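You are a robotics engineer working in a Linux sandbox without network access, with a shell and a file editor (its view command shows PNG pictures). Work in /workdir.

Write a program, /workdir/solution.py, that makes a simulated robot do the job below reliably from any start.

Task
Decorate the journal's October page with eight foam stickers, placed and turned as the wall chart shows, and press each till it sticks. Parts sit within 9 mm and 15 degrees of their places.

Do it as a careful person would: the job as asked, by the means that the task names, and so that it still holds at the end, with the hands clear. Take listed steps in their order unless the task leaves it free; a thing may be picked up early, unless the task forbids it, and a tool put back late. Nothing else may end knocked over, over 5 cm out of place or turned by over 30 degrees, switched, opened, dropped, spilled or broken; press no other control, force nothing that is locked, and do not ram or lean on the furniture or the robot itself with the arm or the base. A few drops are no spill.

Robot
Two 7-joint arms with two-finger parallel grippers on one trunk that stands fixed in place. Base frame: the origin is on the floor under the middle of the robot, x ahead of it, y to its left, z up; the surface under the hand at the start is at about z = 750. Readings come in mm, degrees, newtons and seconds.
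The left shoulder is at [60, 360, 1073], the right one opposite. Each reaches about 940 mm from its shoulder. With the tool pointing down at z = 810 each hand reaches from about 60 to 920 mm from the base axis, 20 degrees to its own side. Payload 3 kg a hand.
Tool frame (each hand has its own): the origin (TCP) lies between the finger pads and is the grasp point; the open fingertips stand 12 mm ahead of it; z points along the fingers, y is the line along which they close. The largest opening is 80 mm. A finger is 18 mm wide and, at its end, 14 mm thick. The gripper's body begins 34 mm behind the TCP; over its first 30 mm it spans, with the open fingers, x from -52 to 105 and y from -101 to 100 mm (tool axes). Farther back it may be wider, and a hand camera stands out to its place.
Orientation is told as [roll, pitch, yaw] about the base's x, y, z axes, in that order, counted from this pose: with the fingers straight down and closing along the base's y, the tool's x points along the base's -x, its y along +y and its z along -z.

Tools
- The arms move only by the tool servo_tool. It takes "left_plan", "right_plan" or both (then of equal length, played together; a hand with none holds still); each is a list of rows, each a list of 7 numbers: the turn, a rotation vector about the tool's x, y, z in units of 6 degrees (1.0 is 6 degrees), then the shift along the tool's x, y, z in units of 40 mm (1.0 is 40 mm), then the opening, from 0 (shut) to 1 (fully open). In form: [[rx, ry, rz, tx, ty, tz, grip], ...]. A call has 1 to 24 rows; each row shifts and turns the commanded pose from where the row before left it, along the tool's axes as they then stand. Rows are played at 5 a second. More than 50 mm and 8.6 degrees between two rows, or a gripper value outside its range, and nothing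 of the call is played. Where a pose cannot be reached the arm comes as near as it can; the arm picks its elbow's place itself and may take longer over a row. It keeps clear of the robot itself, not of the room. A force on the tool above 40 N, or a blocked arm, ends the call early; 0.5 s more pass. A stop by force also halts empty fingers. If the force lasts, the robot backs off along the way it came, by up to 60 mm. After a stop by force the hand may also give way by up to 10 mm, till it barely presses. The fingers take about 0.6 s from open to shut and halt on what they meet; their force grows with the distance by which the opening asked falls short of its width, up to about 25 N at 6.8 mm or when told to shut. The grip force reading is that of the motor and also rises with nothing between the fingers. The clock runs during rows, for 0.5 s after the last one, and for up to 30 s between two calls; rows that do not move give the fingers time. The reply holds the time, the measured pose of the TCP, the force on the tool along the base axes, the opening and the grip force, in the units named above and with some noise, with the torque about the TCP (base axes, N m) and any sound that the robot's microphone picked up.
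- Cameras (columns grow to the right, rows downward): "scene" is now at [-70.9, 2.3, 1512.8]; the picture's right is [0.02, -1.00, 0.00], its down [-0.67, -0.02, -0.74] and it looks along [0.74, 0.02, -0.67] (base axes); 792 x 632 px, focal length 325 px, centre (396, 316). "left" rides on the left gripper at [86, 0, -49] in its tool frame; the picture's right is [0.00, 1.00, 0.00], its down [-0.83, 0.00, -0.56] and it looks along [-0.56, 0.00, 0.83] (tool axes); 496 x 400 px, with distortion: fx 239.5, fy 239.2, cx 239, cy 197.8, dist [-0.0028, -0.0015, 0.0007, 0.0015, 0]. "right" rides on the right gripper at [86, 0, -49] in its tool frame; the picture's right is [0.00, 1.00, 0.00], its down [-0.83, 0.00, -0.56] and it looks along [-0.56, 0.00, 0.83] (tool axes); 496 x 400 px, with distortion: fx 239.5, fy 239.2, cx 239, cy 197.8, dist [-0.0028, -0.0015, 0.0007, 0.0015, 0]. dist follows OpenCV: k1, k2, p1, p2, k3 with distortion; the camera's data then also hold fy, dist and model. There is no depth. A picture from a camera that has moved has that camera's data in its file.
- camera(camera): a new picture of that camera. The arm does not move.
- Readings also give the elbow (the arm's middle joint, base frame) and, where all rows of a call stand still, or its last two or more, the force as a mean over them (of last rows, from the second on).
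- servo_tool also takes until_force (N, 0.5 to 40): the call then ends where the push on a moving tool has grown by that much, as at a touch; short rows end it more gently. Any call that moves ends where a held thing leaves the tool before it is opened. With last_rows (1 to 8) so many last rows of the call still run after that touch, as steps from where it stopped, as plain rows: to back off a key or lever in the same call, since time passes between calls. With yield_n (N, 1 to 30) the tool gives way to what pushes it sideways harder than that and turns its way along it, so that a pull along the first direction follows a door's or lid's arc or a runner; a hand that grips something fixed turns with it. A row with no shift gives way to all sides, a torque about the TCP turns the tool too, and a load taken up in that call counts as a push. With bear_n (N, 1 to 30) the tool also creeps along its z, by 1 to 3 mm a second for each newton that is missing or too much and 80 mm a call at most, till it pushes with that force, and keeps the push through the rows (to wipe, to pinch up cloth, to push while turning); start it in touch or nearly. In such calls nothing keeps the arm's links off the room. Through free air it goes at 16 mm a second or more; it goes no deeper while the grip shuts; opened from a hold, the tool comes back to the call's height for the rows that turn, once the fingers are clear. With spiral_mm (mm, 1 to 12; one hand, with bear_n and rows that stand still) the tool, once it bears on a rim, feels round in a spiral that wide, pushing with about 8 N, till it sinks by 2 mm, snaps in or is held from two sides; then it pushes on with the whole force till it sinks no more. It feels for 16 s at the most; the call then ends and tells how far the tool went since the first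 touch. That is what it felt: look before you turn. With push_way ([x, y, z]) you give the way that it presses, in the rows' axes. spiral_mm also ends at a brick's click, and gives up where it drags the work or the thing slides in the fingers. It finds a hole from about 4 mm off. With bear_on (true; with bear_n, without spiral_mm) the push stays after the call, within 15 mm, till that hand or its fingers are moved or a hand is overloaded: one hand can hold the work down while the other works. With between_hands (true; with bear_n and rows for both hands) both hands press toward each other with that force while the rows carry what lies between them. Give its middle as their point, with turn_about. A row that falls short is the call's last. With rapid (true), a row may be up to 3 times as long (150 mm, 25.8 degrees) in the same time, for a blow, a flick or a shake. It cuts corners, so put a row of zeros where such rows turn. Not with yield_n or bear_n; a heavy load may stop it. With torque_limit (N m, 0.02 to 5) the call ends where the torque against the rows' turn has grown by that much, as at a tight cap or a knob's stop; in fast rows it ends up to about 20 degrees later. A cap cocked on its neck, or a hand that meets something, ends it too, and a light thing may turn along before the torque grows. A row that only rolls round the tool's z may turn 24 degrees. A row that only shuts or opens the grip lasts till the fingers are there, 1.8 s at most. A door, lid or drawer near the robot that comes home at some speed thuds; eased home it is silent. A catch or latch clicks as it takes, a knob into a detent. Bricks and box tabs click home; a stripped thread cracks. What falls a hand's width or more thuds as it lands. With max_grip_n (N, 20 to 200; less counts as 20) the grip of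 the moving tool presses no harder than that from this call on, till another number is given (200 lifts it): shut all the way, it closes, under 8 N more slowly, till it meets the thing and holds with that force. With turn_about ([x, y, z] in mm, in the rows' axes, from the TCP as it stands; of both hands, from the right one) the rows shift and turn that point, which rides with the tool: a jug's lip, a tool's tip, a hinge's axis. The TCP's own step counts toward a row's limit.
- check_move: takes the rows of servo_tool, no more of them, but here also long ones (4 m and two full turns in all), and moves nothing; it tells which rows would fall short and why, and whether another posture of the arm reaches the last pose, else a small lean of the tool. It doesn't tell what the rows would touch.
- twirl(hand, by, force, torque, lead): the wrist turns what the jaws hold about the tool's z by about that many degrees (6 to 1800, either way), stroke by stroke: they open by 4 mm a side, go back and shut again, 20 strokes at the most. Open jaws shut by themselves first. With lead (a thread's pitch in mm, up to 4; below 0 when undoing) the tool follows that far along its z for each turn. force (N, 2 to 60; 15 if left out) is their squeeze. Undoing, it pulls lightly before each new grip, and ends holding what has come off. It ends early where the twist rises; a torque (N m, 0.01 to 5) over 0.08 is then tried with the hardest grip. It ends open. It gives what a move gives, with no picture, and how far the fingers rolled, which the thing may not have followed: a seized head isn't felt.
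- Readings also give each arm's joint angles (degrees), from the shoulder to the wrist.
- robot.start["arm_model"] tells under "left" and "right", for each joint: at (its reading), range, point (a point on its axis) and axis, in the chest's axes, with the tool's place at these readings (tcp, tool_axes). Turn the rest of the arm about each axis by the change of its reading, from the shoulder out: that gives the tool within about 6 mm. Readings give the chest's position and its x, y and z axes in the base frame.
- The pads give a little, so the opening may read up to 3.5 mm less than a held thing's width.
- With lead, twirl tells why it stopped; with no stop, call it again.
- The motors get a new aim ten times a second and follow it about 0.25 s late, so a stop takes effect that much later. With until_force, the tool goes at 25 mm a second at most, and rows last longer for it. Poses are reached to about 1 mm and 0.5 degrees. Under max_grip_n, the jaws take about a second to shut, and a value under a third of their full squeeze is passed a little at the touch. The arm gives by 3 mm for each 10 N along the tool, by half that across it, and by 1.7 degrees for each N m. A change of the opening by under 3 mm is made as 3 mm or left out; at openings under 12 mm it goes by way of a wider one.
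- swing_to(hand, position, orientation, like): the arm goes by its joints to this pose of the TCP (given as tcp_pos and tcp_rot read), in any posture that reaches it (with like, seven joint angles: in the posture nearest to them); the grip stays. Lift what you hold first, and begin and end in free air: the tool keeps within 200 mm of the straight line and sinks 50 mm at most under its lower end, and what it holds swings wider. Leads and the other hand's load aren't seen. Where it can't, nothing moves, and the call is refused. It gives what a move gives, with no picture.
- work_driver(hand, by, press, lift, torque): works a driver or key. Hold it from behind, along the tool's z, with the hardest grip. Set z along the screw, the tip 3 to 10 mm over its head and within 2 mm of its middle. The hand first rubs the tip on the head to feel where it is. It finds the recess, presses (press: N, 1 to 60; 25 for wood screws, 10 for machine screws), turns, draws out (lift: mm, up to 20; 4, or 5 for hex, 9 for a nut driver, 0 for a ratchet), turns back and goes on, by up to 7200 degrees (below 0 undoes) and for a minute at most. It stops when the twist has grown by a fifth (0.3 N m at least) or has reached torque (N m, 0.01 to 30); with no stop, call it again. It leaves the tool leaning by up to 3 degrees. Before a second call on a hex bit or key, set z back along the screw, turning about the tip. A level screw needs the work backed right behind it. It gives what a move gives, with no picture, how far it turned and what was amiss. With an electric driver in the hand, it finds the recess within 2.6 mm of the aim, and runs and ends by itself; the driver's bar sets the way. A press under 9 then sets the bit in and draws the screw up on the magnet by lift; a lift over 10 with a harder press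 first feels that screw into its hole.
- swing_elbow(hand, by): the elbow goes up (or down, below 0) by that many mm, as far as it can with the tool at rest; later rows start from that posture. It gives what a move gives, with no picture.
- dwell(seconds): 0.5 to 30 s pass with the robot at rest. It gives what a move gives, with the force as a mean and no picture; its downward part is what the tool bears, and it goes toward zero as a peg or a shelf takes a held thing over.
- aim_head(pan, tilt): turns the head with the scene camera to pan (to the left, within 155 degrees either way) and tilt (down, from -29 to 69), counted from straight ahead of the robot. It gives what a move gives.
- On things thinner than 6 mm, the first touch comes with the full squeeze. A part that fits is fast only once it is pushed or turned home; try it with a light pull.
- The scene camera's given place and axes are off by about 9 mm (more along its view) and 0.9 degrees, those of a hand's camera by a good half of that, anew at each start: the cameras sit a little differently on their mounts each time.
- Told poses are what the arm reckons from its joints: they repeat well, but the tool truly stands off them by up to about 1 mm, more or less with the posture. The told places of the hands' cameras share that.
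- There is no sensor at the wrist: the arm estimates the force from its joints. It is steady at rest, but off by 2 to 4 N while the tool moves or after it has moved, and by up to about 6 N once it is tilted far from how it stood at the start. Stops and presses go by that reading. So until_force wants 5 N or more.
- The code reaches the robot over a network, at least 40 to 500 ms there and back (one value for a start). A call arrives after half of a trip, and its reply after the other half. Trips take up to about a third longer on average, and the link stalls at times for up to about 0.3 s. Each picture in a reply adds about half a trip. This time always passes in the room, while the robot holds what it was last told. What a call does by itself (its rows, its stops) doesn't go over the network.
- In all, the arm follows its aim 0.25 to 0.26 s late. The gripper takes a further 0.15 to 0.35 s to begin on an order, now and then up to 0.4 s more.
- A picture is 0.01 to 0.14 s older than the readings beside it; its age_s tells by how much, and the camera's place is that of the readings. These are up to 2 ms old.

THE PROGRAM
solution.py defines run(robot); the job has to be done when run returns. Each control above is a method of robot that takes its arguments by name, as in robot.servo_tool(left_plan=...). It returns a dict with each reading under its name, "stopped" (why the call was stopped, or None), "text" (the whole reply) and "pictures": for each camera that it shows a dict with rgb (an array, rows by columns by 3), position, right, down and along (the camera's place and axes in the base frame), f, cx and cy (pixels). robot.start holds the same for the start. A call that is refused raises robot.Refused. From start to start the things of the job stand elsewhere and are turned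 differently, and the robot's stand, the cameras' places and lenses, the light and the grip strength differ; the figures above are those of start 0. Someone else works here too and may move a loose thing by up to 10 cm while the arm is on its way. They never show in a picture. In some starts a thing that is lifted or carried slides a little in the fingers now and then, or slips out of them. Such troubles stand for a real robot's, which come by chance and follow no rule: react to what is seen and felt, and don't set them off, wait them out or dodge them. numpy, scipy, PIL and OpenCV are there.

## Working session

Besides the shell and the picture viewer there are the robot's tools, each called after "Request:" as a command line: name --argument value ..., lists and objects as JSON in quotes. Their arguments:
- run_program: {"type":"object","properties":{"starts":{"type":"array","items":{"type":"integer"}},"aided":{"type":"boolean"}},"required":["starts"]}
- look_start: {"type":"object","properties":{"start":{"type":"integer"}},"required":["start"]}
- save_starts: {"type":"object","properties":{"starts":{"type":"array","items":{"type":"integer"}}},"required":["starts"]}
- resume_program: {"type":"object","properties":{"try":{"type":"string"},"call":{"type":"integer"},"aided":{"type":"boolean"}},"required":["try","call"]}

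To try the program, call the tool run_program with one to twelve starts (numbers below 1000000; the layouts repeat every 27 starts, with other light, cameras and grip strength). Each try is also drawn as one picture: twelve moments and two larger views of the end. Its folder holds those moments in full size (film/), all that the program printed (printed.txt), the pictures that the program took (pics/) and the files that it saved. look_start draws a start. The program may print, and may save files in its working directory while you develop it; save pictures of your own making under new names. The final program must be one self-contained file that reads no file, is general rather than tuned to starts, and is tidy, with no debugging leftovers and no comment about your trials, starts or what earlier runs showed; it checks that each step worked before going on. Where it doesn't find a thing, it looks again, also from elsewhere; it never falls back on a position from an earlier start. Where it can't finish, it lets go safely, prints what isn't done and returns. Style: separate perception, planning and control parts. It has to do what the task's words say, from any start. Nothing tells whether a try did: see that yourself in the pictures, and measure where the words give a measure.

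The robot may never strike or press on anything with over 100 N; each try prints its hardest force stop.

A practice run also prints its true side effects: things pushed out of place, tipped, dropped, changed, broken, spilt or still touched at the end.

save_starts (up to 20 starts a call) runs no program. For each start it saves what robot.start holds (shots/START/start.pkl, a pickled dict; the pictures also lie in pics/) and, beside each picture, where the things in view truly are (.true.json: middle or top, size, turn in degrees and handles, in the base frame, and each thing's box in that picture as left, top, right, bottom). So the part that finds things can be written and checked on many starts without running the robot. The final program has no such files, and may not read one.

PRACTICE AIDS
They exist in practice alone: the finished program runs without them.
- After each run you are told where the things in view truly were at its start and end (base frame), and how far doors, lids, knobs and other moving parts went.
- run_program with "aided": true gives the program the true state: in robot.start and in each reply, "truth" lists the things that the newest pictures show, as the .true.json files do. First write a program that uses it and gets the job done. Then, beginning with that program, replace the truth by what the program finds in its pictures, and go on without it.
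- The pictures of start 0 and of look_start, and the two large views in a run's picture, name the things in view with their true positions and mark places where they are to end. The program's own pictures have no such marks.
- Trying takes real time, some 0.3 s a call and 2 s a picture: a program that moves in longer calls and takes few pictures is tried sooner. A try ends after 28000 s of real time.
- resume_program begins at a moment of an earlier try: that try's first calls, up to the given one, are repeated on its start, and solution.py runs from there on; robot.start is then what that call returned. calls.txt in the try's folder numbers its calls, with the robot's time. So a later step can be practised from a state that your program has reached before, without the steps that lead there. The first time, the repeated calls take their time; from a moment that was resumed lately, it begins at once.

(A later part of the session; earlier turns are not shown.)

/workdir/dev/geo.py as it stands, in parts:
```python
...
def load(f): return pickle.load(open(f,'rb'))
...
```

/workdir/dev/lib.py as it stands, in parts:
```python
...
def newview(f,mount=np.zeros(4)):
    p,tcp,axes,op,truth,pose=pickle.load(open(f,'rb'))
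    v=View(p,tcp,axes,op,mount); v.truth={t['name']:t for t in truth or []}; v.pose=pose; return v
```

```bash
cd /workdir; cat parts/p8*.py; cat dev/lib.py; cat dev/t_plan.py
```

```text
# ---------------------------------------------------------------------------------------------
# The job
# ---------------------------------------------------------------------------------------------

HOVER = 35.0                  # height over a sticker of the last look before touching it
CLOSE_ENOUGH = (3.0, 5.0)     # offset and turn at which a sticker is pressed straight away
GOOD_ENOUGH = (6.0, 10.0)     # the same, once it has been moved several times
TOLERANCE = (9.0, 15.0)
PRESS_FORCE, PRESS_SECONDS = 28.0, 4.0
NUDGE = 3.5
MOST_STEPS = 9                # for one sticker in one round
ROUNDS = 3


def within(offset, limits):
    return offset[0] <= limits[0] and offset[1] <= limits[1]


class Desk:
    """What is known of the things on the desk."""

    def __init__(self, obstacles, page):
        self.obstacles, self.page = obstacles, page
        self.places = {}     # of the stickers, where they were last seen or let go
        self.spares = {}     # for a sticker on the rack: where one that stays may lie beside it

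    def on_page(self, place, margin=0.0):
        over = np.all(np.abs(self.page.inward(place.xy)) < PAGE_SIZE / 2 + margin)
        return over and place.z < RAIL_Z

    def page_moved_to(self, page):
        for sticker, place in self.places.items():
            if self.on_page(place):
                self.places[sticker] = page.carrying(place.relative_to(self.page))
        self.page = page

    def note_spares(self):
        """Stickers lie evenly along a rail: its next place may hold one that isn't on the chart."""
        for sticker, place in self.places.items():
            others = [other.xy for other in self.places.values() if other is not place]
            mirrored = [2 * place.xy - xy for xy in others
                        if np.all(np.abs(place.inward(xy)) < [28, 70])]
            vacant = [xy for xy in mirrored if np.linalg.norm(others - xy, axis=1).min() > 20]
            self.spares[sticker] = place.inward(np.reshape(vacant, (-1, 2)))

    def clutter(self, around):
        """Points on the tops of the low things that the fingers must keep off near a sticker."""
        facing_page = grid(np.arange(-105.0, 106.0, 3.0), PAGE_SIZE[1] / 2 + np.arange(1.0, 40.0, 4.0))
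        points = [at_height(self.page.outward(facing_page.reshape(-1, 2)), self.page.z + 8.0)]
        for sticker, place in self.places.items():
            if sticker is not around:
                rings = np.r_[sticker.outline[::3], 0.5 * sticker.outline[::12]]
                points.append(at_height(place.outward(rings), place.z))
            elif place.z > RAIL_Z:
                for spare in place.outward(self.spares.get(sticker, np.zeros((0, 2)))):
                    points.append(at_height(spare + 15.0 * heading(np.arange(0.0, 360.0, 10.0)), place.z))
        return np.concatenate(points)

    def resting_places(self, sticker, lettering):
        """Free places on the page where a sticker can be laid to be gripped anew."""
        spots = grid(np.arange(-80.0, 81.0, 8.0), np.arange(-44.0, 45.0, 8.0)).reshape(-1, 2)
        taken = np.r_[self.page.inward(self.clutter(sticker)[:, :2]), lettering.points[::20]]
        room = cKDTree(taken).query(spots)[0] - np.linalg.norm(sticker.outline, axis=1).max()
        room = np.minimum(room, 8.0) - 0.01 * np.linalg.norm(spots - [-50, -20], axis=1)
        chosen = []
        for spot in spots[np.argsort(-room)[:np.sum(room > -2.0)]]:
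            if all(np.linalg.norm(spot - other) > 35 for other in chosen):
                chosen.append(spot)
        return [self.page.carrying(Place(*spot, THICKNESS, turn))
                for spot in chosen[:4] for turn in (0, 30, -30, 60, -60, 90, -90, 135, -135, 180)]


def places_to_look(middle):
    """A point, then points around it, the nearest first."""
    offsets = grid(*[150.0 * np.arange(-2, 3)] * 2).reshape(-1, 2)
    points = middle + offsets[np.argsort(np.linalg.norm(offsets, axis=1), kind="stable")]
    return [point for point in points if 380 < point[0] < 950 and abs(point[1]) < 500]


class Job:
    def __init__(self, robot):
        self.arms = {hand: Arm(robot, hand) for hand in HANDS}
        self.working = None
        self.desk = self.lettering = None
        self.stickers, self.grips, self.penalties = [], {}, {}
        self.lost = set()      # stickers whose place and height must be found anew
        self.stuck = {}        # sticker -> its offset and turn from its goal
        self.troubles = {}

    # --- moving ---

    def travel(self, hand, pose, pace=40.0):
        """Take a hand to a pose, with the other one out of the way."""
        if self.working not in (None, hand):
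            self.park()
        self.working, arm = hand, self.arms[hand]
        arm.follow(plan_route(hand, arm.pose, pose, self.desk.obstacles), pace)
        return arm

    def park(self):
        if self.working:
            self.travel(self.working, PARKED[self.working])
            self.working = None

    def with_change_of_arm(self, hand, cost):
        return cost + (0.0 if hand == self.working else 0.7)

    def overview(self, point, z, distance):
        """A steep view of a point of the desk, by the arm that is better placed for it."""
        plans = {hand: plan_view(hand, np.r_[point, z], distance, self.desk.obstacles, arm.pose)
                 for hand, arm in self.arms.items()}
        hand = min(HANDS, key=lambda hand: self.with_change_of_arm(hand, plans[hand][0]))
        cost, pose = plans[hand]
        if not np.isfinite(cost):
            return None
        self.arms[hand].set_opening(FULL_OPENING)
        return self.travel(hand, pose).look()

    # --- getting ready ---

    def face_wall(self, arm):
        """Yield views of the wall ahead from several places."""
        side = np.sign(SHOULDER[arm.hand][1])
        for x, y, z in ((680, 250, 1100), (680, 80, 1100), (640, 420, 1100), (600, 200, 1220)):
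            arm.follow([np.array([x, side * y, z, 0.0, CAMERA_SLANT - 90.0])])
            yield arm.look()

    def calibrate(self, arm):
        arm.set_opening(FULL_OPENING)
        for view in self.face_wall(arm):
            mount = measure_mount(view)
            if mount is not None:
                arm.mount = mount
                return
        raise Failure(f"the {arm.hand} camera doesn't show the finger pads")

    def study_chart(self, arm):
        """Find the chart, judge its distance from two views, and read it from close by."""
        for far in self.face_wall(arm):
            far_corners = find_chart_frame(far)
            if far_corners is None:
                continue
            arm.follow([arm.pose + np.r_[70.0 * unit(far.rays(far_corners).mean(0)), 0, 0] + [0, 0, 20, 0, 0]])
            near = arm.look()
            near_corners = find_chart_frame(near)
            if near_corners is None:
                continue
            frame = triangulate([far, near], [far_corners, near_corners])
            distance = max(np.ptp(frame[:, 2]) * near.lens[1, 1] / 250.0, 220.0)
            for farther, aside in ((1.0, 0.0), (1.1, 50.0), (1.25, -50.0)):
                eye = frame.mean(0) + farther * distance * np.array([-1.0, 0.0, 0.23]) + [0, aside, 0]
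                pose = np.r_[eye - arm.axes @ CAMERA_AT, arm.pose[3:]]
                if np.isfinite(reach_costs(arm.hand, pose[None])[0]):
                    arm.follow([pose])
                    view = arm.look()
                    corners = find_chart_frame(view)
                    chart = None if corners is None else read_chart(view, corners)
                    if chart:
                        return chart
        return None

    def scan(self, arm, point):
        """A view of the desk around a point from well above, and the stereo points in it."""
        middle = aimed_poses(np.r_[point, TABLE_Z], 390.0, [0.0], [10.0])[0]
        views = []
        for step in ((0, 0), (0, 40), (-40, 0), (0, -40), (40, 0)):
            arm.follow([middle + np.r_[step, 0, 0, 0]])
            views.append(arm.look())
        return views[0], stereo_points(views)

    def prepare(self):
        for arm in self.arms.values():
            arm.follow([raised(arm.pose, max(1050.0 - arm.pose[2], 0.0)), PARKED[arm.hand]])
        chart, scans = None, []
        for hand, point in (("left", (640, 180)), ("right", (700, -120))):
            arm = self.arms[hand]
            self.calibrate(arm)
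            chart = chart or self.study_chart(arm)
            scans.append(self.scan(arm, point))
            arm.follow([PARKED[hand]])
        if not chart:
            raise Failure("the wall chart couldn't be read")
        self.stickers, self.lettering = chart
        for sticker in self.stickers:
            self.grips[sticker] = grip_contacts(sticker)
            self.penalties[sticker] = {hand: np.zeros(len(self.grips[sticker])) for hand in HANDS}
        views, points = zip(*scans)
        ahead = views[0].on_level([views[0].lens[:2, 2]], PAGE_Z)[0]
        self.desk = Desk(Obstacles(np.concatenate(points)), Place(*ahead, PAGE_Z, 0.0))
        if not self.note_page(views[0], reach=220.0):
            self.see_page()
        self.find_rack(views[::-1])

    def find_rack(self, views):
        """Note where the stickers lie on the first green thing that carries several of them."""
        middle = np.mean([view.eye[:2] for view in views], 0)
        others = (self.overview(point, RAIL_Z, 330.0) for point in places_to_look(middle))
        for view in filter(None, chain(views, others)):
            for patch in green_patches(view):
                around = Place(*patch, RAIL_Z + THICKNESS, 0.0)
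                found = {sticker: sticker.pattern.search(view, around, 140) for sticker in self.stickers}
                places = {sticker: seen.place for sticker, seen in found.items() if seen}
                if len(places) > STICKER_COUNT // 2:
                    self.desk.places = places
                    self.desk.note_spares()
                    around = Place(*np.mean([place.xy for place in places.values()], 0), around.z, 0.0)
                    self.lost = set(self.stickers) - set(places)
                    places.update(dict.fromkeys(self.lost, around))
                    return
        raise Failure("the rack with the stickers wasn't found")

    # --- looking ---

    def note_page(self, view, reach=130.0):
        page = self.desk.page
        seen = (self.lettering.search(view, page, 15, 8) if reach < 200 else None) \
            or self.lettering.search(view, page, reach, 45)
        if seen:
            self.desk.page_moved_to(seen.place)
        return bool(seen)

    def see_page(self):
        """Measure the page's place; returns a view of the whole page."""
        for point in places_to_look(self.desk.page.xy):
            view = self.overview(point, PAGE_Z, 240.0)
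            if view and self.note_page(view):
                if np.linalg.norm(self.desk.page.xy - point) < 25:
                    return view
                return self.see_page()
        raise Failure("the October page wasn't found")

    def locate(self, sticker):
        """Measure a sticker's place, and the page's too if it lies there."""
        desk = self.desk
        if desk.on_page(desk.places[sticker], margin=10.0):
            view = self.see_page()
        else:
            view = self.overview(desk.places[sticker].xy, desk.places[sticker].z, 220.0)
        seen = None
        if view and sticker not in self.lost:
            seen = sticker.pattern.search(view, desk.places[sticker], 10, 30)
        desk.places[sticker] = seen.place if seen else self.hunt(sticker)
        self.lost.discard(sticker)
        return desk.places[sticker]

    def hunt(self, sticker):
        """Look for a sticker all around its last known place, at any height."""
        desk = self.desk
        self.lost.add(sticker)
        for point in places_to_look(desk.places[sticker].xy):
            if desk.page.inward(point)[1] > PAGE_SIZE[1] / 2:
                continue    # the sticker sheets beyond the journal show the same pictures
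            view = self.overview(point, PAGE_Z, 260.0)
            found = [sticker.pattern.search(view, Place(*point, z + THICKNESS, 0.0), 120)
                     for z in (RAIL_Z, PAGE_Z) if view]
            for seen in sorted(filter(None, found), key=lambda seen: -seen.score):
                place = self.confirm(sticker, seen.place)
                if place:
                    return place
        raise Failure("it wasn't found")

    def confirm(self, sticker, place):
        """A sticker's place and height from two near views, or None if it isn't there."""
        first = self.overview(place.xy, place.z, 180.0)
        if first is None:
            return None
        arm = self.arms[self.working]
        sideways = np.r_[40.0 * heading(arm.pose[3] + 90.0), 0, 0, 0]
        poses = np.array([arm.pose + sideways, arm.pose - sideways])
        second = self.travel(arm.hand, poses[pose_costs(arm.hand, poses, self.desk.obstacles).argmin()]).look()
        found = [sticker.pattern.search(view, place, 25, 30) for view in (first, second)]
        if not all(found):
            return None
        pixels = [[view.pixels(np.array(seen.place[:3]))] for view, seen in zip((first, second), found)]
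        start = Place(*triangulate([first, second], pixels)[0], found[0].place.turn)
        seen = sticker.pattern.refine([first, second], start, free_height=True)
        plausible = TABLE_Z - 2 < seen.place.z < RAIL_Z + 40 and seen.score > sticker.pattern.least_score
        return seen.place if plausible else None

    def last_look(self, arm, sticker, limits):
        """From just above a sticker, measure its place once more."""
        expected = self.desk.places[sticker]
        seen = sticker.pattern.search(arm.look(), expected, 12, 30)
        if not (seen and within(seen.place.offset_from(expected), limits)):
            self.lost.add(sticker)
            raise Failure("it wasn't where it had been seen")
        return seen.place

    # --- handling ---

    def transfer(self, sticker):
        """Move a sticker to its goal, or to a place on the page from where that can be done."""
        desk, grips = self.desk, self.grips[sticker]
        penalties = {hand: self.with_change_of_arm(hand, self.penalties[sticker][hand]) for hand in HANDS}
        choice, end = plan_transfer(
            grips, penalties, desk.places[sticker], desk.page.carrying(sticker.goal),
            desk.resting_places(sticker, self.lettering), desk.obstacles, desk.clutter(sticker))
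        # Should the sticker need moving again, like grips are then less welcome.
        alike = (np.abs(wrapped(2 * (grips.yaw - choice.contact.yaw))) < 30) & (grips.tilt == choice.contact.tilt)
        self.penalties[sticker][choice.hand] += 0.7 * alike
        end_on_page = end.relative_to(desk.page)
        arm = self.pick(choice.hand, sticker, choice.contact)
        try:
            self.lay(arm, sticker, choice.contact, end_on_page)
        except Failure:
            desk.places[sticker] = Place(*arm.pose[:2], TABLE_Z + THICKNESS, 0.0)
            self.lost.add(sticker)
            raise

    def pick(self, hand, sticker, grip):
        hover = raised(contact_poses(hand, grip, self.desk.places[sticker]), HOVER - min(grip.tilt, 0))
        arm = self.travel(hand, hover)
        arm.set_opening(grip.opening)
        place = self.desk.places[sticker] = self.last_look(arm, sticker, (7.0, 12.0))
        pose = contact_poses(hand, grip, place)
        arm.follow([raised(pose, 15.0)])
        if arm.set_down(pose) > THICKNESS - 1.0:
            raise Failure("a finger came down on something")
        if not arm.grip(grip.width):
            raise Failure("the fingers didn't get hold of it")
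        return arm

    def carry(self, arm, pose):
        """Take a held sticker to a pose."""
        for tries_left in (2, 1, 0):
            try:
                self.travel(arm.hand, pose, pace=25.0)
                break
            except Failure:
                if not (arm.holding and tries_left):
                    raise
        if not arm.holding:
            raise Failure("it slipped out of the fingers")

    def grip_as_held(self, arm, sticker, grip):
        """The grip as the camera shows it now; as it was, if the sticker doesn't show clearly."""
        hand = hand_place(arm.pose)
        turn = hand.turn - grip.yaw
        expected = Place(*(hand.xy - turned([grip.x, grip.y], turn)),
                         hand.z - tip_depth(grip.tilt) + THICKNESS - 0.6, turn)
        squash = np.clip(arm.opening / grip.width, 0.7, 1.0)
        seen = sticker.pattern.search(arm.look(), expected, 10, 36, squash) if grip.tilt > -15 else None
        if not seen:
            return grip
        held, relative = grip.copy(), hand.relative_to(seen.place)
        held.x, held.y, held.yaw = relative.x, relative.y, relative.turn
        return held

    def lay(self, arm, sticker, grip, end_on_page):
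        """Lift a gripped sticker, carry it to a place on the page, and let go of it there."""
        desk, hand = self.desk, arm.hand
        arm.shift(-DOWN * 12.0, 4.0)
        cost, pose = plan_view(hand, np.r_[desk.page.xy, PAGE_Z], 160.0, desk.obstacles,
                               contact_poses(hand, grip, desk.page.carrying(end_on_page)), steadiness=3.0)
        if np.isfinite(cost):
            self.carry(arm, pose)
            self.note_page(arm.look())
        clutter = desk.clutter(sticker)
        for end in [desk.page.carrying(end_on_page), *desk.resting_places(sticker, self.lettering)]:
            if np.isfinite(contact_costs(hand, np.rec.array([grip], CONTACT), end, desk.obstacles, clutter)[0]):
                break
        else:
            raise Failure("there is no place to lay it with this grip")
        self.carry(arm, raised(contact_poses(hand, grip, end), 15.0))
        held = self.grip_as_held(arm, sticker, grip)
        if np.isfinite(pose_costs(hand, contact_poses(hand, held, end)[None], desk.obstacles)[0]):
            grip = held
        arm.set_down(contact_poses(hand, grip, end))
        arm.set_opening(grip.opening)
        desk.places[sticker] = end
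        arm.follow([raised(arm.pose, 20.0)], pace=10.0)

    def choose(self, sticker, contacts, clutter):
        place = self.desk.places[sticker]
        choice = cheapest({hand: self.with_change_of_arm(hand, contacts.cost) + contact_costs(
            hand, contacts, place, self.desk.obstacles, clutter) + 0.002 * np.abs(
            contact_poses(hand, contacts, place)[:, 3] - self.arms[hand].pose[3]) for hand in HANDS}, contacts)
        if not np.isfinite(choice.cost):
            raise Failure("the fingers can't get at it")
        return choice

    def press(self, sticker, force, seconds):
        _, hand, contact = self.choose(sticker, press_contacts(), np.zeros((0, 3)))
        pose = contact_poses(hand, contact, self.desk.places[sticker])
        arm = self.travel(hand, raised(pose, HOVER - min(contact.tilt, 0)))
        place = self.last_look(arm, sticker, (6.0, 10.0))
        arm.set_opening(0.0)
        top = raised(contact_poses(hand, contact, place), THICKNESS)
        arm.follow([raised(top, 15.0)])
        if arm.feel_down(top) is None:
            raise Failure("the fingers didn't meet it")
        kept = arm.press_down(force, seconds)
        arm.follow([raised(top, 20.0)])
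        if kept < 0.7 * force:
            raise Failure("it wasn't pressed hard enough")

    def nudge(self, sticker, depth):
        """Push a sticker lightly from the side."""
        _, hand, contact = self.choose(sticker, nudge_contacts(sticker), self.desk.clutter(sticker))
        pose = contact_poses(hand, contact, self.desk.places[sticker])
        arm = self.travel(hand, raised(pose, HOVER - min(contact.tilt, 0)))
        pose = contact_poses(hand, contact, self.last_look(arm, sticker, (6.0, 10.0)))
        arm.set_opening(0.0)
        arm.follow([raised(pose, 15.0)])
        arm.set_down(pose)
        push = contact.side * (FINGER_PLAY + depth) * arm.axes[:, 1]
        arm.shift(push - 0.4 * DOWN, 1.0)
        arm.shift(-push, 3.0, rest=0)
        arm.follow([raised(pose, 20.0)])

    def sticks(self, sticker):
        """Nudge a pressed sticker: one that sticks takes the journal along, a loose one slides."""
        desk = self.desk
        before = self.locate(sticker).relative_to(desk.page)
        for depth in (NUDGE, NUDGE + 2.0):
            start = desk.page.outward(before.xy)
            self.nudge(sticker, depth)
            after = self.locate(sticker).relative_to(desk.page)
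            if not within(after.offset_from(before), (1.3, 4.0)):
                return False
            if np.linalg.norm(desk.page.outward(before.xy) - start) > 1.2:
                return True
        return False

    def offset(self, sticker):
        """How far a sticker is from its goal, by what was last seen."""
        return self.desk.places[sticker].offset_from(self.desk.page.carrying(sticker.goal))

    def decorate_with(self, sticker):
        """Look, and take the next step that this sticker needs, until it sticks at its goal."""
        moves = presses = 0
        for _ in range(MOST_STEPS):
            try:
                self.locate(sticker)
                if not within(self.offset(sticker), CLOSE_ENOUGH if moves < 3 and not presses else GOOD_ENOUGH):
                    moves += 1
                    self.transfer(sticker)
                    continue
                presses += 1
                self.press(sticker, PRESS_FORCE + 2.0 * min(presses - 1, 2), PRESS_SECONDS * presses)
                if self.sticks(sticker):
                    self.stuck[sticker] = self.offset(sticker)
                    return
                self.troubles[sticker] = "it didn't stick"
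            except Failure as failure:
                self.troubles[sticker] = str(failure)
                self.let_go()

    def let_go(self):
        """Free the working hand: set down what it holds, and lift it off the desk."""
        arm = self.arms.get(self.working)
        if arm is None:
            return
        if arm.holding:
            arm.shift(DOWN * (arm.pose[2] - TABLE_Z), 3.0, rest=0, until_force=6.0)
            arm.shift(-DOWN, 1.0)
        if arm.asked_opening > 0.0:
            arm.set_opening(max(arm.asked_opening, arm.opening) + SQUASH + 2 * FINGER_PLAY)
        arm.shift(-DOWN * max(CARRY_Z - arm.pose[2], 0.0), 10.0)

    def withdraw(self):
        self.let_go()
        self.park()

    def report(self):
        for sticker in self.stickers:
            if sticker not in self.stuck:
                print(f"Not done: {sticker.name}: {self.troubles.get(sticker, 'it was not placed')}.")
            elif not within(self.stuck[sticker], TOLERANCE):
                print(f"Not done: {sticker.name} sticks off its place.")
            else:
                print("Done: {}, off by {:.1f} mm and {:.0f} degrees.".format(sticker.name, *self.stuck[sticker]))


def run(robot):
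    job = Job(robot)
    try:
        job.prepare()
        for _, sticker in product(range(ROUNDS), job.stickers):
            if sticker not in job.stuck:
                job.decorate_with(sticker)
    except Failure as failure:
        print(f"The job was given up: {failure}.")
    try:
        job.withdraw()
    except Failure as failure:
        print(f"The hands couldn't be parked: {failure}.")
    job.report()
import glob, pickle, sys
exec(''.join(open(f).read() for f in sorted(glob.glob('/workdir/parts/p*.py'))))
STARTS=(0,2,3,6,8,9,10,14,19,21,24,28)
NAMES=['ice cream','donut','ice lolly','macaron','strawberry','cupcake','cheesecake','chocolate cake']
def oldview(f,hand,mount=np.zeros(4)):
    p=pickle.load(open(f,'rb')); L=p['last']
    R=Rotation.from_euler('xyz',L[hand+'_tcp_rot'],degrees=True).as_matrix()@np.diag([-1.,1,-1])
    v=View(p,np.array(L[hand+'_tcp_pos']),R,L[hand+'_grip_width'],mount); v.truth={t['name']:t for t in p['truth'] or []}
    return v
def chart_of(s):
    for t in (s,s+4,0):
        if t not in STARTS: continue
        v=oldview(f'/workdir/runs/010_start{t}/chartC.pkl','left'); c=find_chart_frame(v)
        if c is not None: return v,c,read_chart(v,c)
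np.set_printoptions(linewidth=200,suppress=True,precision=2)
def newview(f,mount=np.zeros(4)):
    p,tcp,axes,op,truth,pose=pickle.load(open(f,'rb'))
    v=View(p,tcp,axes,op,mount); v.truth={t['name']:t for t in truth or []}; v.pose=pose; return v
exec(open('/workdir/dev/lib.py').read())
import time, json
v=newview('runs/011_start2/chart.pkl'); st,lett=read_chart(v,find_chart_frame(v))
t0=time.time(); G={k:grip_contacts(k) for k in st}; print('grips %.1fs'%(time.time()-t0))
P0=np.load('view/pts0.npy'); P0=P0[(P0[:,2]>773)&(P0[:,0]<760)&((P0[:,1]>20)|(P0[:,1]<-200))]
DT=[-10,0,20,0,0,-20,0,20]
def layout(s):
    T={}
    for f in glob.glob(f'shots/{s}/pics/*.true.json'):
        for t in json.load(open(f))['things']: T[t['name']]=t
    for n,ref in (('pink highlighter cap',(675,135)),('grey fineliner cap',(704,147)),('thermal printer',(642,-280)),('magenta gel pen cap',(658,103)),('black fineliner cap',(669,79))):
        if n in T: d=np.array(T[n]['centre'][:2])-ref; break
    S=[T.get('foam %s sticker'%n) for n in NAMES]
    return d,S
REL=np.array([(68,0),(-60,56),(0,56),(68,56),(-60,0),(-60,-56),(0,0),(0,-56.)])
for s in map(int,sys.argv[1:]) if len(sys.argv)>1 else range(27):
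    d,S=layout(s); j=[i for i,t in enumerate(S) if t]
    if not j: print(s,'no truth'); continue
    j=j[0]; yaw=S[j]['yaw']+90; c=np.array(S[j]['centre'][:2])-turned(REL[j],yaw)
    rack=at_height(c+turned(grid(np.arange(-75,85,1.5),np.arange(-80,80,1.5)).reshape(-1,2),yaw),787.)
    D=Desk(Obstacles(np.r_[P0+np.r_[d,0],rack]),Place(605+d[0],230+d[1],757.,0))
    D.places={k:Place(*(c+turned(r,yaw)),782.,yaw+dt) for k,r,dt in zip(st,REL,DT)}; D.note_spares()
    out=[]; t0=time.time()
    for k,n in zip(st,NAMES):
        txt=n[:5]+':'
        for leg in range(3):
            goal=D.page.carrying(k.goal)
            try: ch,end=plan_transfer(G[k],{h:0 for h in HANDS},D.places[k],goal,D.resting_places(k,lett),D.obstacles,D.clutter(k))
            except Failure: txt+='FAIL'; break
            ps=np.array([contact_poses(ch.hand,ch.contact,p) for p in (D.places[k],end)])
            gap=clearances(ch.hand,ps,D.obstacles).min()
            try: r=plan_route(ch.hand,ps[0],raised(ps[1],15),D.obstacles); rt='' if r[1][2]<900 else '^'
            except Failure: rt='!'
            txt+='%s%.0f/%.0f c%.1f g%.0f%s '%(ch.hand[0].upper(),ch.contact.yaw,ch.contact.tilt,ch.cost,gap,rt)
            D.places[k]=end
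            if end==goal: break
        out.append(txt)
    print(s,d,np.round(c),yaw,'%.0fs'%(time.time()-t0),'|'.join(out))
```

View /workdir/start0/pics/000_scene.png

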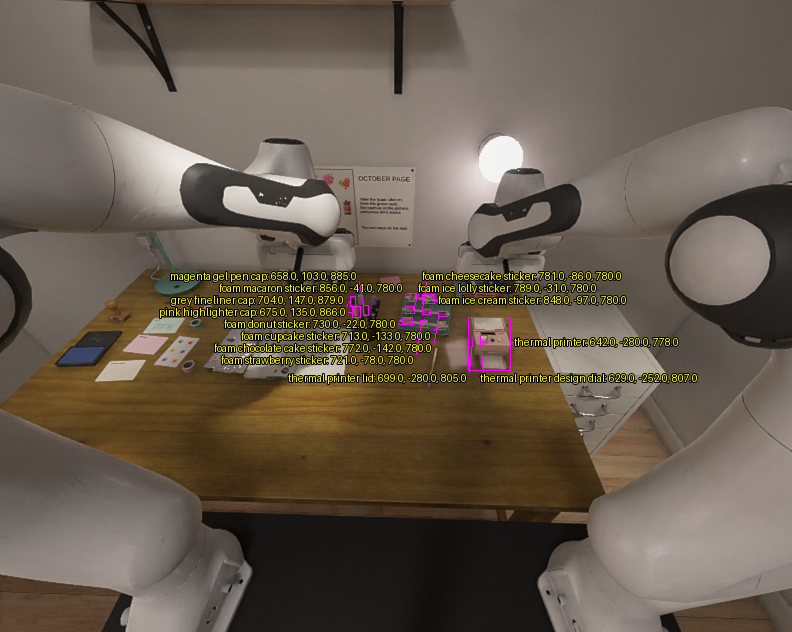

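```bash
cd /workdir; ls runs | tail -20; cat dev/e7.py; cat dev/t_lolly.py; ls runs/011_start2; python3 -c "
import json,glob
for f in glob.glob('shots/0/pics/*scene*.true.json'):
    for t in json.load(open(f))['things']: print(t)
"
```

```text
007_start0
008_start0
009_start0
010_start0
010_start10
010_start14
010_start19
010_start2
010_start21
010_start24
010_start28
010_start3
010_start6
010_start8
010_start9
011_start0
011_start19
011_start2
011_start21
011_start3

import pickle
def run(robot):
    A = {h: Arm(robot, h) for h in HANDS}
    truth = {t['name']: t for t in robot.start['truth']}
    def snap(a, name):
        r = robot.camera(camera=a.hand)
        pickle.dump((r['pictures'][a.hand], a.pose[:3], a.axes, a.opening, r.get('truth'), a.pose), open(name + '.pkl', 'wb'))
        for t in r.get('truth') or []: truth[t['name']] = t
    def aim(eye, yaw, tilt):
        p = np.array([0, 0, 0, yaw, tilt], float); p[:3] = np.array(eye) - tool_axes(p) @ CAMERA_AT; return p
    def at(target, dist, yaw, tilt):
        slant = np.radians(CAMERA_SLANT - 8 - tilt)
        d = np.r_[heading(yaw) * np.sin(slant), -np.cos(slant)]
        return aim(np.array(target) - dist * d, yaw, tilt)
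    L, R = A['left'], A['right']
    P = lambda *v: np.array(v, float)
    c = np.array(truth['foam cheesecake sticker']['centre'], float)
    R.follow([P(R.pose[0], R.pose[1], 1100, 0, 0), P(680, -250, 1100, 0, -56)]); snap(R, 'wallR')
    R.follow([P(430, -520, 1020, -20, 0)])
    L.follow([P(680, 250, 1100, 0, -56)]); snap(L, 'wallL')
    L.follow([P(740, 150, 1110, 0, -56)]); snap(L, 'wallL2')
    caps = truth['pink highlighter cap']['centre']; dx, dy = caps[0] - 675, caps[1] - 135
    L.follow([aim([1064 + dx - 265, 263 + dy, 1010 + 62], 0, -56)]); snap(L, 'chart')
    L.follow([P(700, 250 + dy, 1080, 0, -20)])
    for i, (ex, ey) in enumerate([(0, 0), (0, 40), (-40, 0), (0, -40), (40, 0)]):
        L.follow([at([640 + ex, 180 + ey, 750], 390, 0, 10)]); snap(L, 'scanL%d' % i)
    pg = np.array([605 + dx, 245 + dy, 757.])
    for i, (d, yaw, tilt) in enumerate([(290, 0, 26), (290, 70, 0), (290, 0, -10), (290, -90, 10), (290, -170, 20)]):
        L.follow([at(pg, d, yaw, tilt)]); snap(L, 'calL%d' % i)
    L.follow([P(*L.pose[:3], 0, 0), P(570 + dx, 290 + dy, 960, 0, 0)])
    L.follow([P(570 + dx, 290 + dy, 800, 0, 0)]); snap(L, 'calL5')
    L.follow([P(570 + dx, 290 + dy, 1020, 0, 0), P(430, 520, 1020, 20, 0)])
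    for i, (ex, ey) in enumerate([(0, 0), (0, 40), (-40, 0), (0, -40), (40, 0)]):
        R.follow([at([700 + ex, -120 + ey, 750], 390, 0, 10)]); snap(R, 'scanR%d' % i)
    R.follow([at(c, 270, 0, -5)]); snap(R, 'calR0')
    R.follow([at(c + [-20, -30, 0], 250, -70, 0)]); snap(R, 'calR1')
    R.follow([at(c + [-20, -30, 0], 250, 100, 0)]); snap(R, 'calR2')
    R.follow([at(c, 270, 190, 25)]); snap(R, 'calR3')
    t = np.array(truth['foam chocolate cake sticker']['centre'], float)
    R.follow([P(t[0] - 20, t[1], 960, 190, 15)]); R.follow([P(t[0] - 20, t[1], 815, 190, 15)]); snap(R, 'calR4')
    R.follow([P(t[0] - 20, t[1], 960, 190, 15), P(t[0] - 30, t[1], 960, 0, -5)]); R.follow([P(t[0] - 30, t[1], 815, 0, -5)]); snap(R, 'calR5')
    R.follow([P(t[0] - 30, t[1], 960, 0, -5)])
exec(open('/workdir/dev/lib.py').read())
v=newview('runs/011_start2/chart.pkl'); st,lett=read_chart(v,find_chart_frame(v)); k=st[2]
TILTS=(-14.,-20.,-25.,-28.,-30.)
G=grip_contacts(k)
pens=[((655,103,903),(658,103,885),7),((673,137,884),(675,135,866),9),((705,150,896),(704,147,879),6),((731,127,883),(728,125,866),9)]
def true_gap(S,dy):
    out=[]
    for top,mid,r in pens:
        top=np.array(top,float)+[0,dy,0]; d=unit(np.array(mid,float)+[0,dy,0]-top)
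        t=np.clip((S-top)@d,0,120); out.append(np.linalg.norm(S-top-t[:,None]*d,axis=1).min()-r)
    rr=np.hypot(S[:,0]-698,S[:,1]-98-dy)-42; out.append(np.hypot(np.maximum(rr,0),np.maximum(S[:,2]-815,0)).min())
    return np.round(out)
for s,dy in ((0,0),(2,-100),(3,-100),(19,-50),(21,50)):
    O=Obstacles(np.load(f'view/pts{s}.npy')); goal=Place(605,230+dy,757,0).carrying(k.goal)
    P=contact_poses('left',G,goal); gap=clearances('left',P,O); rc=reach_costs('left',P)
    for t in TILTS:
        i=np.argmax(np.where((G.tilt==t)&np.isfinite(rc),gap,-99)); S=P[i,:3]+HAND_POINTS@tool_axes(P[i]).T; g=O.gap(S)
        if s in(0,21) or t==-25: print(s,t,'yaw',G.yaw[i],'gap %.1f'%gap[i],'cost %.1f'%G.cost[i],'at',HAND_POINTS[g.argmin()],'true',true_gap(S,dy),'lowest %.0f'%S[:,2].min())
i=np.nonzero(G.tilt==-25)[0]; print([(int(G.yaw[j]),round(G.cost[j]-tilt_cost(-25),1)) for j in i if 250<G.yaw[j]<320])
calL0.pkl
calL1.pkl
calL2.pkl
calL3.pkl
calL4.pkl
calL5.pkl
calR0.pkl
calR1.pkl
calR2.pkl
calR3.pkl
calR4.pkl
calR5.pkl
calls.txt
chart.pkl
film
film.png
pics
printed.txt
scanL0.pkl
scanL1.pkl
scanL2.pkl
scanL3.pkl
scanL4.pkl
scanR0.pkl
scanR1.pkl
scanR2.pkl
scanR3.pkl
scanR4.pkl
solution.py
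wallL.pkl
wallL2.pkl
wallR.pkl
{'name': 'foam ice cream sticker', 'centre': [848.0, -97.0, 780.0], 'size': [43.0, 47.0, 4.0], 'yaw': -99.0, 'tilt': 0, 'foot_top_z': [778.0, 782.0], 'box': [422, 294, 434, 303]}
{'name': 'foam donut sticker', 'centre': [730.0, -22.0, 780.0], 'size': [32.0, 31.0, 4.0], 'yaw': -99.0, 'tilt': 0, 'foot_top_z': [778.0, 782.0], 'box': [402, 317, 412, 324]}
{'name': 'foam ice lolly sticker', 'centre': [789.0, -31.0, 780.0], 'size': [30.0, 33.0, 4.0], 'yaw': -99.0, 'tilt': 0, 'foot_top_z': [778.0, 782.0], 'box': [405, 306, 414, 313]}
{'name': 'foam macaron sticker', 'centre': [856.0, -41.0, 780.0], 'size': [24.0, 43.0, 4.0], 'yaw': -99.0, 'tilt': 0, 'foot_top_z': [778.0, 782.0], 'box': [409, 293, 416, 301]}
{'name': 'foam cupcake sticker', 'centre': [713.0, -133.0, 780.0], 'size': [26.0, 30.0, 4.0], 'yaw': -99.0, 'tilt': 0, 'foot_top_z': [778.0, 782.0], 'box': [437, 321, 445, 329]}
{'name': 'foam cheesecake sticker', 'centre': [781.0, -86.0, 780.0], 'size': [28.0, 28.0, 4.0], 'yaw': -99.0, 'tilt': 0, 'foot_top_z': [778.0, 782.0], 'box': [422, 309, 430, 314]}
{'name': 'foam chocolate cake sticker', 'centre': [772.0, -142.0, 780.0], 'size': [31.0, 24.0, 4.0], 'yaw': -99.0, 'tilt': 0, 'foot_top_z': [778.0, 782.0], 'box': [438, 311, 447, 316]}
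{'name': 'foam strawberry sticker', 'centre': [721.0, -78.0, 780.0], 'size': [24.0, 30.0, 4.0], 'yaw': -99.0, 'tilt': 0, 'foot_top_z': [778.0, 782.0], 'box': [420, 320, 427, 327]}
{'name': 'thermal printer design dial', 'centre': [629.0, -252.0, 807.0], 'handles': [[629.0, -252.0, 808.0]], 'moves': 'turns', 'axis': [0.0, 0.0, -1.0], 'pivot': [629.0, -252.0, 802.0], 'now': -0.0, 'shut_open': [-45.0, 45.0], 'box': [480, 335, 487, 342]}
{'name': 'print key', 'centre': [627.0, -280.0, 802.0], 'handles': [[627.0, -280.0, 804.0]], 'moves': 'slides', 'axis': [0.0, 0.0, -1.0], 'now': -0.0, 'shut_open': [0.0, 2.0]}
{'name': 'thermal printer power switch', 'centre': [625.0, -299.0, 805.0], 'handles': [[625.0, -299.0, 806.0]], 'moves': 'slides', 'axis': [0.0, -1.0, 0.0], 'now': 0.0, 'shut_open': [0.0, 10.0]}
{'name': 'thermal printer lid', 'centre': [699.0, -280.0, 805.0], 'handles': [[666.0, -280.0, 806.0]], 'moves': 'turns', 'axis': [0.0, 1.0, 0.0], 'pivot': [728.0, -280.0, 803.0], 'now': -0.0, 'shut_open': [0.0, 105.0], 'box': [473, 317, 505, 331]}
{'name': 'thermal printer', 'centre': [642.0, -280.0, 778.0], 'size': [104.0, 172.0, 57.0], 'yaw': -90.0, 'tilt': 0, 'foot_top_z': [750.0, 807.0], 'box': [468, 317, 510, 370]}
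{'name': 'magenta gel pen cap', 'centre': [658.0, 103.0, 885.0], 'size': [14.0, 12.0, 32.0], 'yaw': 67.0, 'tilt': 9, 'foot_top_z': [868.0, 903.0], 'box': [363, 305, 368, 315]}
{'name': 'pink highlighter cap', 'centre': [675.0, 135.0, 866.0], 'size': [19.0, 17.0, 32.0], 'yaw': 77.0, 'tilt': 10, 'foot_top_z': [848.0, 884.0], 'box': [352, 306, 360, 317]}
{'name': 'grey fineliner cap', 'centre': [704.0, 147.0, 879.0], 'size': [13.0, 11.0, 32.0], 'yaw': 170.0, 'tilt': 10, 'foot_top_z': [863.0, 896.0], 'box': [350, 296, 355, 306]}
```

View /workdir/runs/011_start0/film.png

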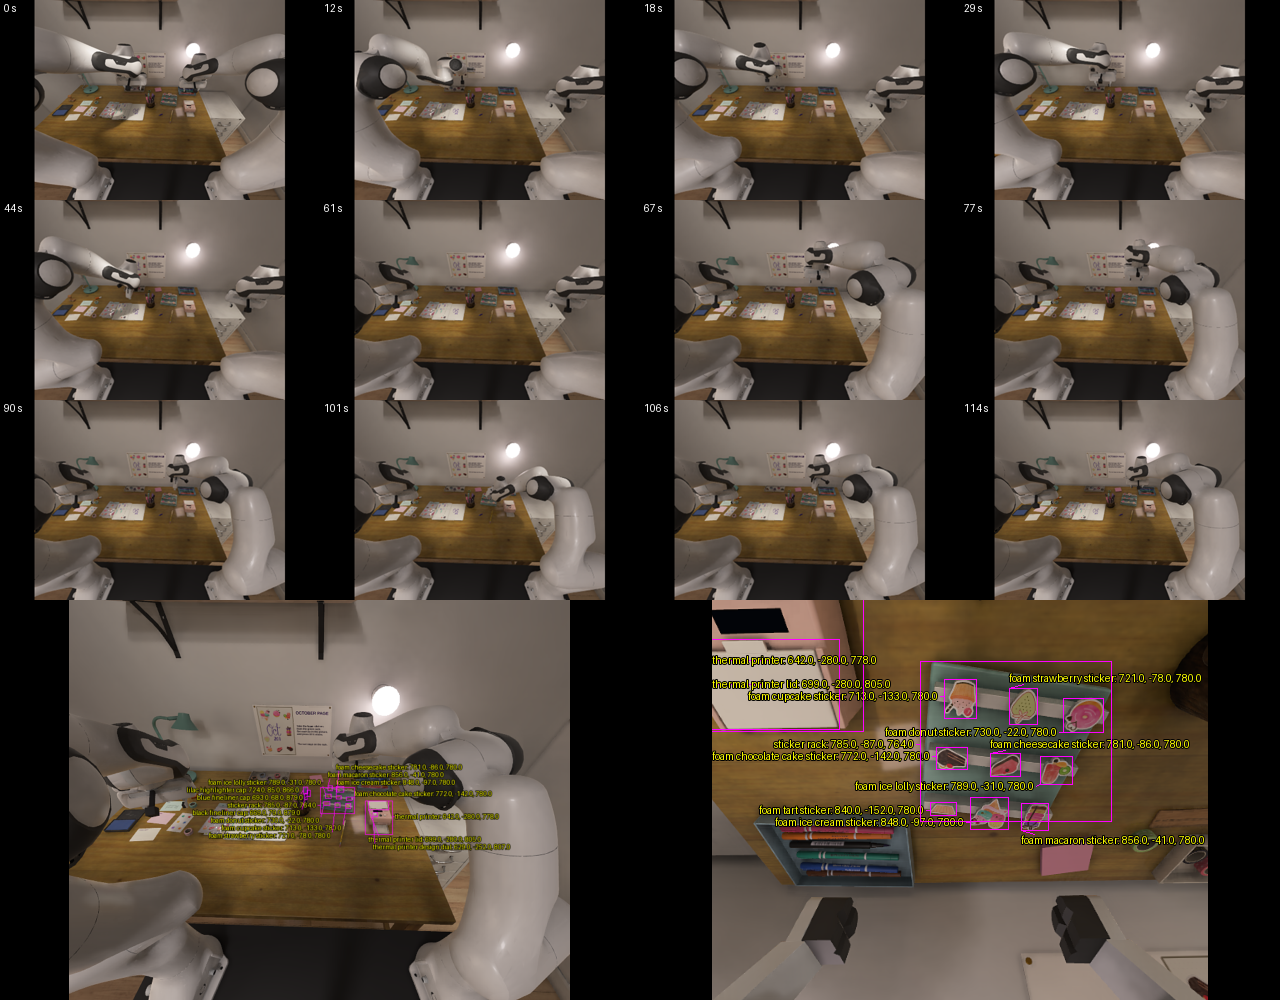

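```bash
cd /workdir; ls runs/011_start0/pics | head -40; python3 dev/t_lolly.py
```

```text
000_left.json
000_left.png
000_right.json
000_right.png
000_scene.json
000_scene.png
002_right.json
002_right.png
007_left.json
007_left.png
010_left.json
010_left.png
013_left.json
013_left.png
019_left.json
019_left.png
023_left.json
023_left.png
025_left.json
025_left.png
029_left.json
029_left.png
031_left.json
031_left.png
034_left.json
034_left.png
037_left.json
037_left.png
039_left.json
039_left.png
042_left.json
042_left.png
044_left.json
044_left.png
050_left.json
050_left.png
057_right.json
057_right.png
060_right.json
060_right.png
0 -14.0 yaw 0.0 gap -2.0 cost 2.3 at [ -23. -102. -108.] true [-2. -5.  7. 20.  0.] lowest 796
0 -20.0 yaw 0.0 gap -2.0 cost 3.1 at [ -23. -102. -108.] true [-3. -6.  9. 23.  0.] lowest 784
0 -25.0 yaw 288.0 gap 2.9 cost 4.0 at [-52.   0. -45.] true [42. 13. 16. 38. 27.] lowest 774
0 -28.0 yaw 288.0 gap 5.1 cost 4.7 at [-52.   0. -45.] true [44. 15. 18. 40. 29.] lowest 768
0 -30.0 yaw 288.0 gap 7.4 cost 5.2 at [-52.   0. -45.] true [46. 18. 20. 42. 32.] lowest 764
2 -25.0 yaw 282.0 gap 1.2 cost 5.2 at [-52.  16. -45.] true [43. 15. 15. 37. 27.] lowest 774
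3 -25.0 yaw 288.0 gap 1.5 cost 4.0 at [-52. -16. -45.] true [42. 13. 16. 38. 27.] lowest 774
19 -25.0 yaw 288.0 gap 1.1 cost 4.0 at [-52.   0. -45.] true [42. 13. 16. 38. 27.] lowest 774
21 -14.0 yaw 0.0 gap -2.0 cost 2.3 at [ -23. -102. -108.] true [-2. -5.  7. 20.  0.] lowest 796
21 -20.0 yaw 0.0 gap -2.0 cost 3.1 at [ -23. -102. -108.] true [-3. -6.  9. 23.  0.] lowest 784
21 -25.0 yaw 288.0 gap 1.1 cost 4.0 at [-52.   0. -45.] true [42. 13. 16. 38. 27.] lowest 774
21 -28.0 yaw 294.0 gap 3.3 cost 4.0 at [-52.   0. -45.] true [43. 13. 20. 41. 29.] lowest 768
21 -30.0 yaw 294.0 gap 5.7 cost 4.5 at [-52.   0. -45.] true [45. 16. 22. 44. 31.] lowest 764
[(252, np.float64(0.9)), (258, np.float64(1.1)), (264, np.float64(2.1)), (270, np.float64(2.6)), (276, np.float64(3.4)), (282, np.float64(2.7)), (288, np.float64(1.6)), (294, np.float64(0.9)), (300, np.float64(0.7)), (306, np.float64(1.3)), (312, np.float64(1.9)), (318, np.float64(2.3))]
```

```bash
cd /workdir; cat dev/mont.py; python3 - <<'E'
exec(open('/workdir/dev/lib.py').read())
ims=[]
for n in ('chart','scanL0','calL0','calL1'):
    v=newview(f'runs/011_start0/{n}.pkl'); ims.append(cv2.resize(v.rgb.astype(np.uint8),None,fx=1.5,fy=1.5,interpolation=cv2.INTER_CUBIC))
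cv2.imwrite('view/m.png',np.vstack([np.hstack(ims[:2]),np.hstack(ims[2:])])[...,::-1])
E
```

```text
import sys, pickle, cv2, numpy as np
def load(p):
    if p.endswith('.pkl'): return cv2.cvtColor(pickle.load(open(p,'rb'))['rgb'], cv2.COLOR_RGB2BGR)
    return cv2.imread(p)
out, cols, sc = sys.argv[1], int(sys.argv[2]), float(sys.argv[3])
ims=[]
for p in sys.argv[4:]:
    im=load(p)
    if im.shape[:2]==(400,496): im=im[::-1,::-1]
    im=cv2.resize(im,None,fx=sc,fy=sc,interpolation=cv2.INTER_CUBIC if sc>=1 else cv2.INTER_AREA)
    cv2.putText(im,p.split('/')[-1],(4,14),0,0.45,(0,255,255),1)
    ims.append(im)
H=max(i.shape[0] for i in ims); W=max(i.shape[1] for i in ims)
rows=(len(ims)+cols-1)//cols
g=np.zeros((rows*H,cols*W,3),np.uint8)
for k,i in enumerate(ims): g[k//cols*H:k//cols*H+i.shape[0],k%cols*W:k%cols*W+i.shape[1]]=i
cv2.imwrite(out,g)
```

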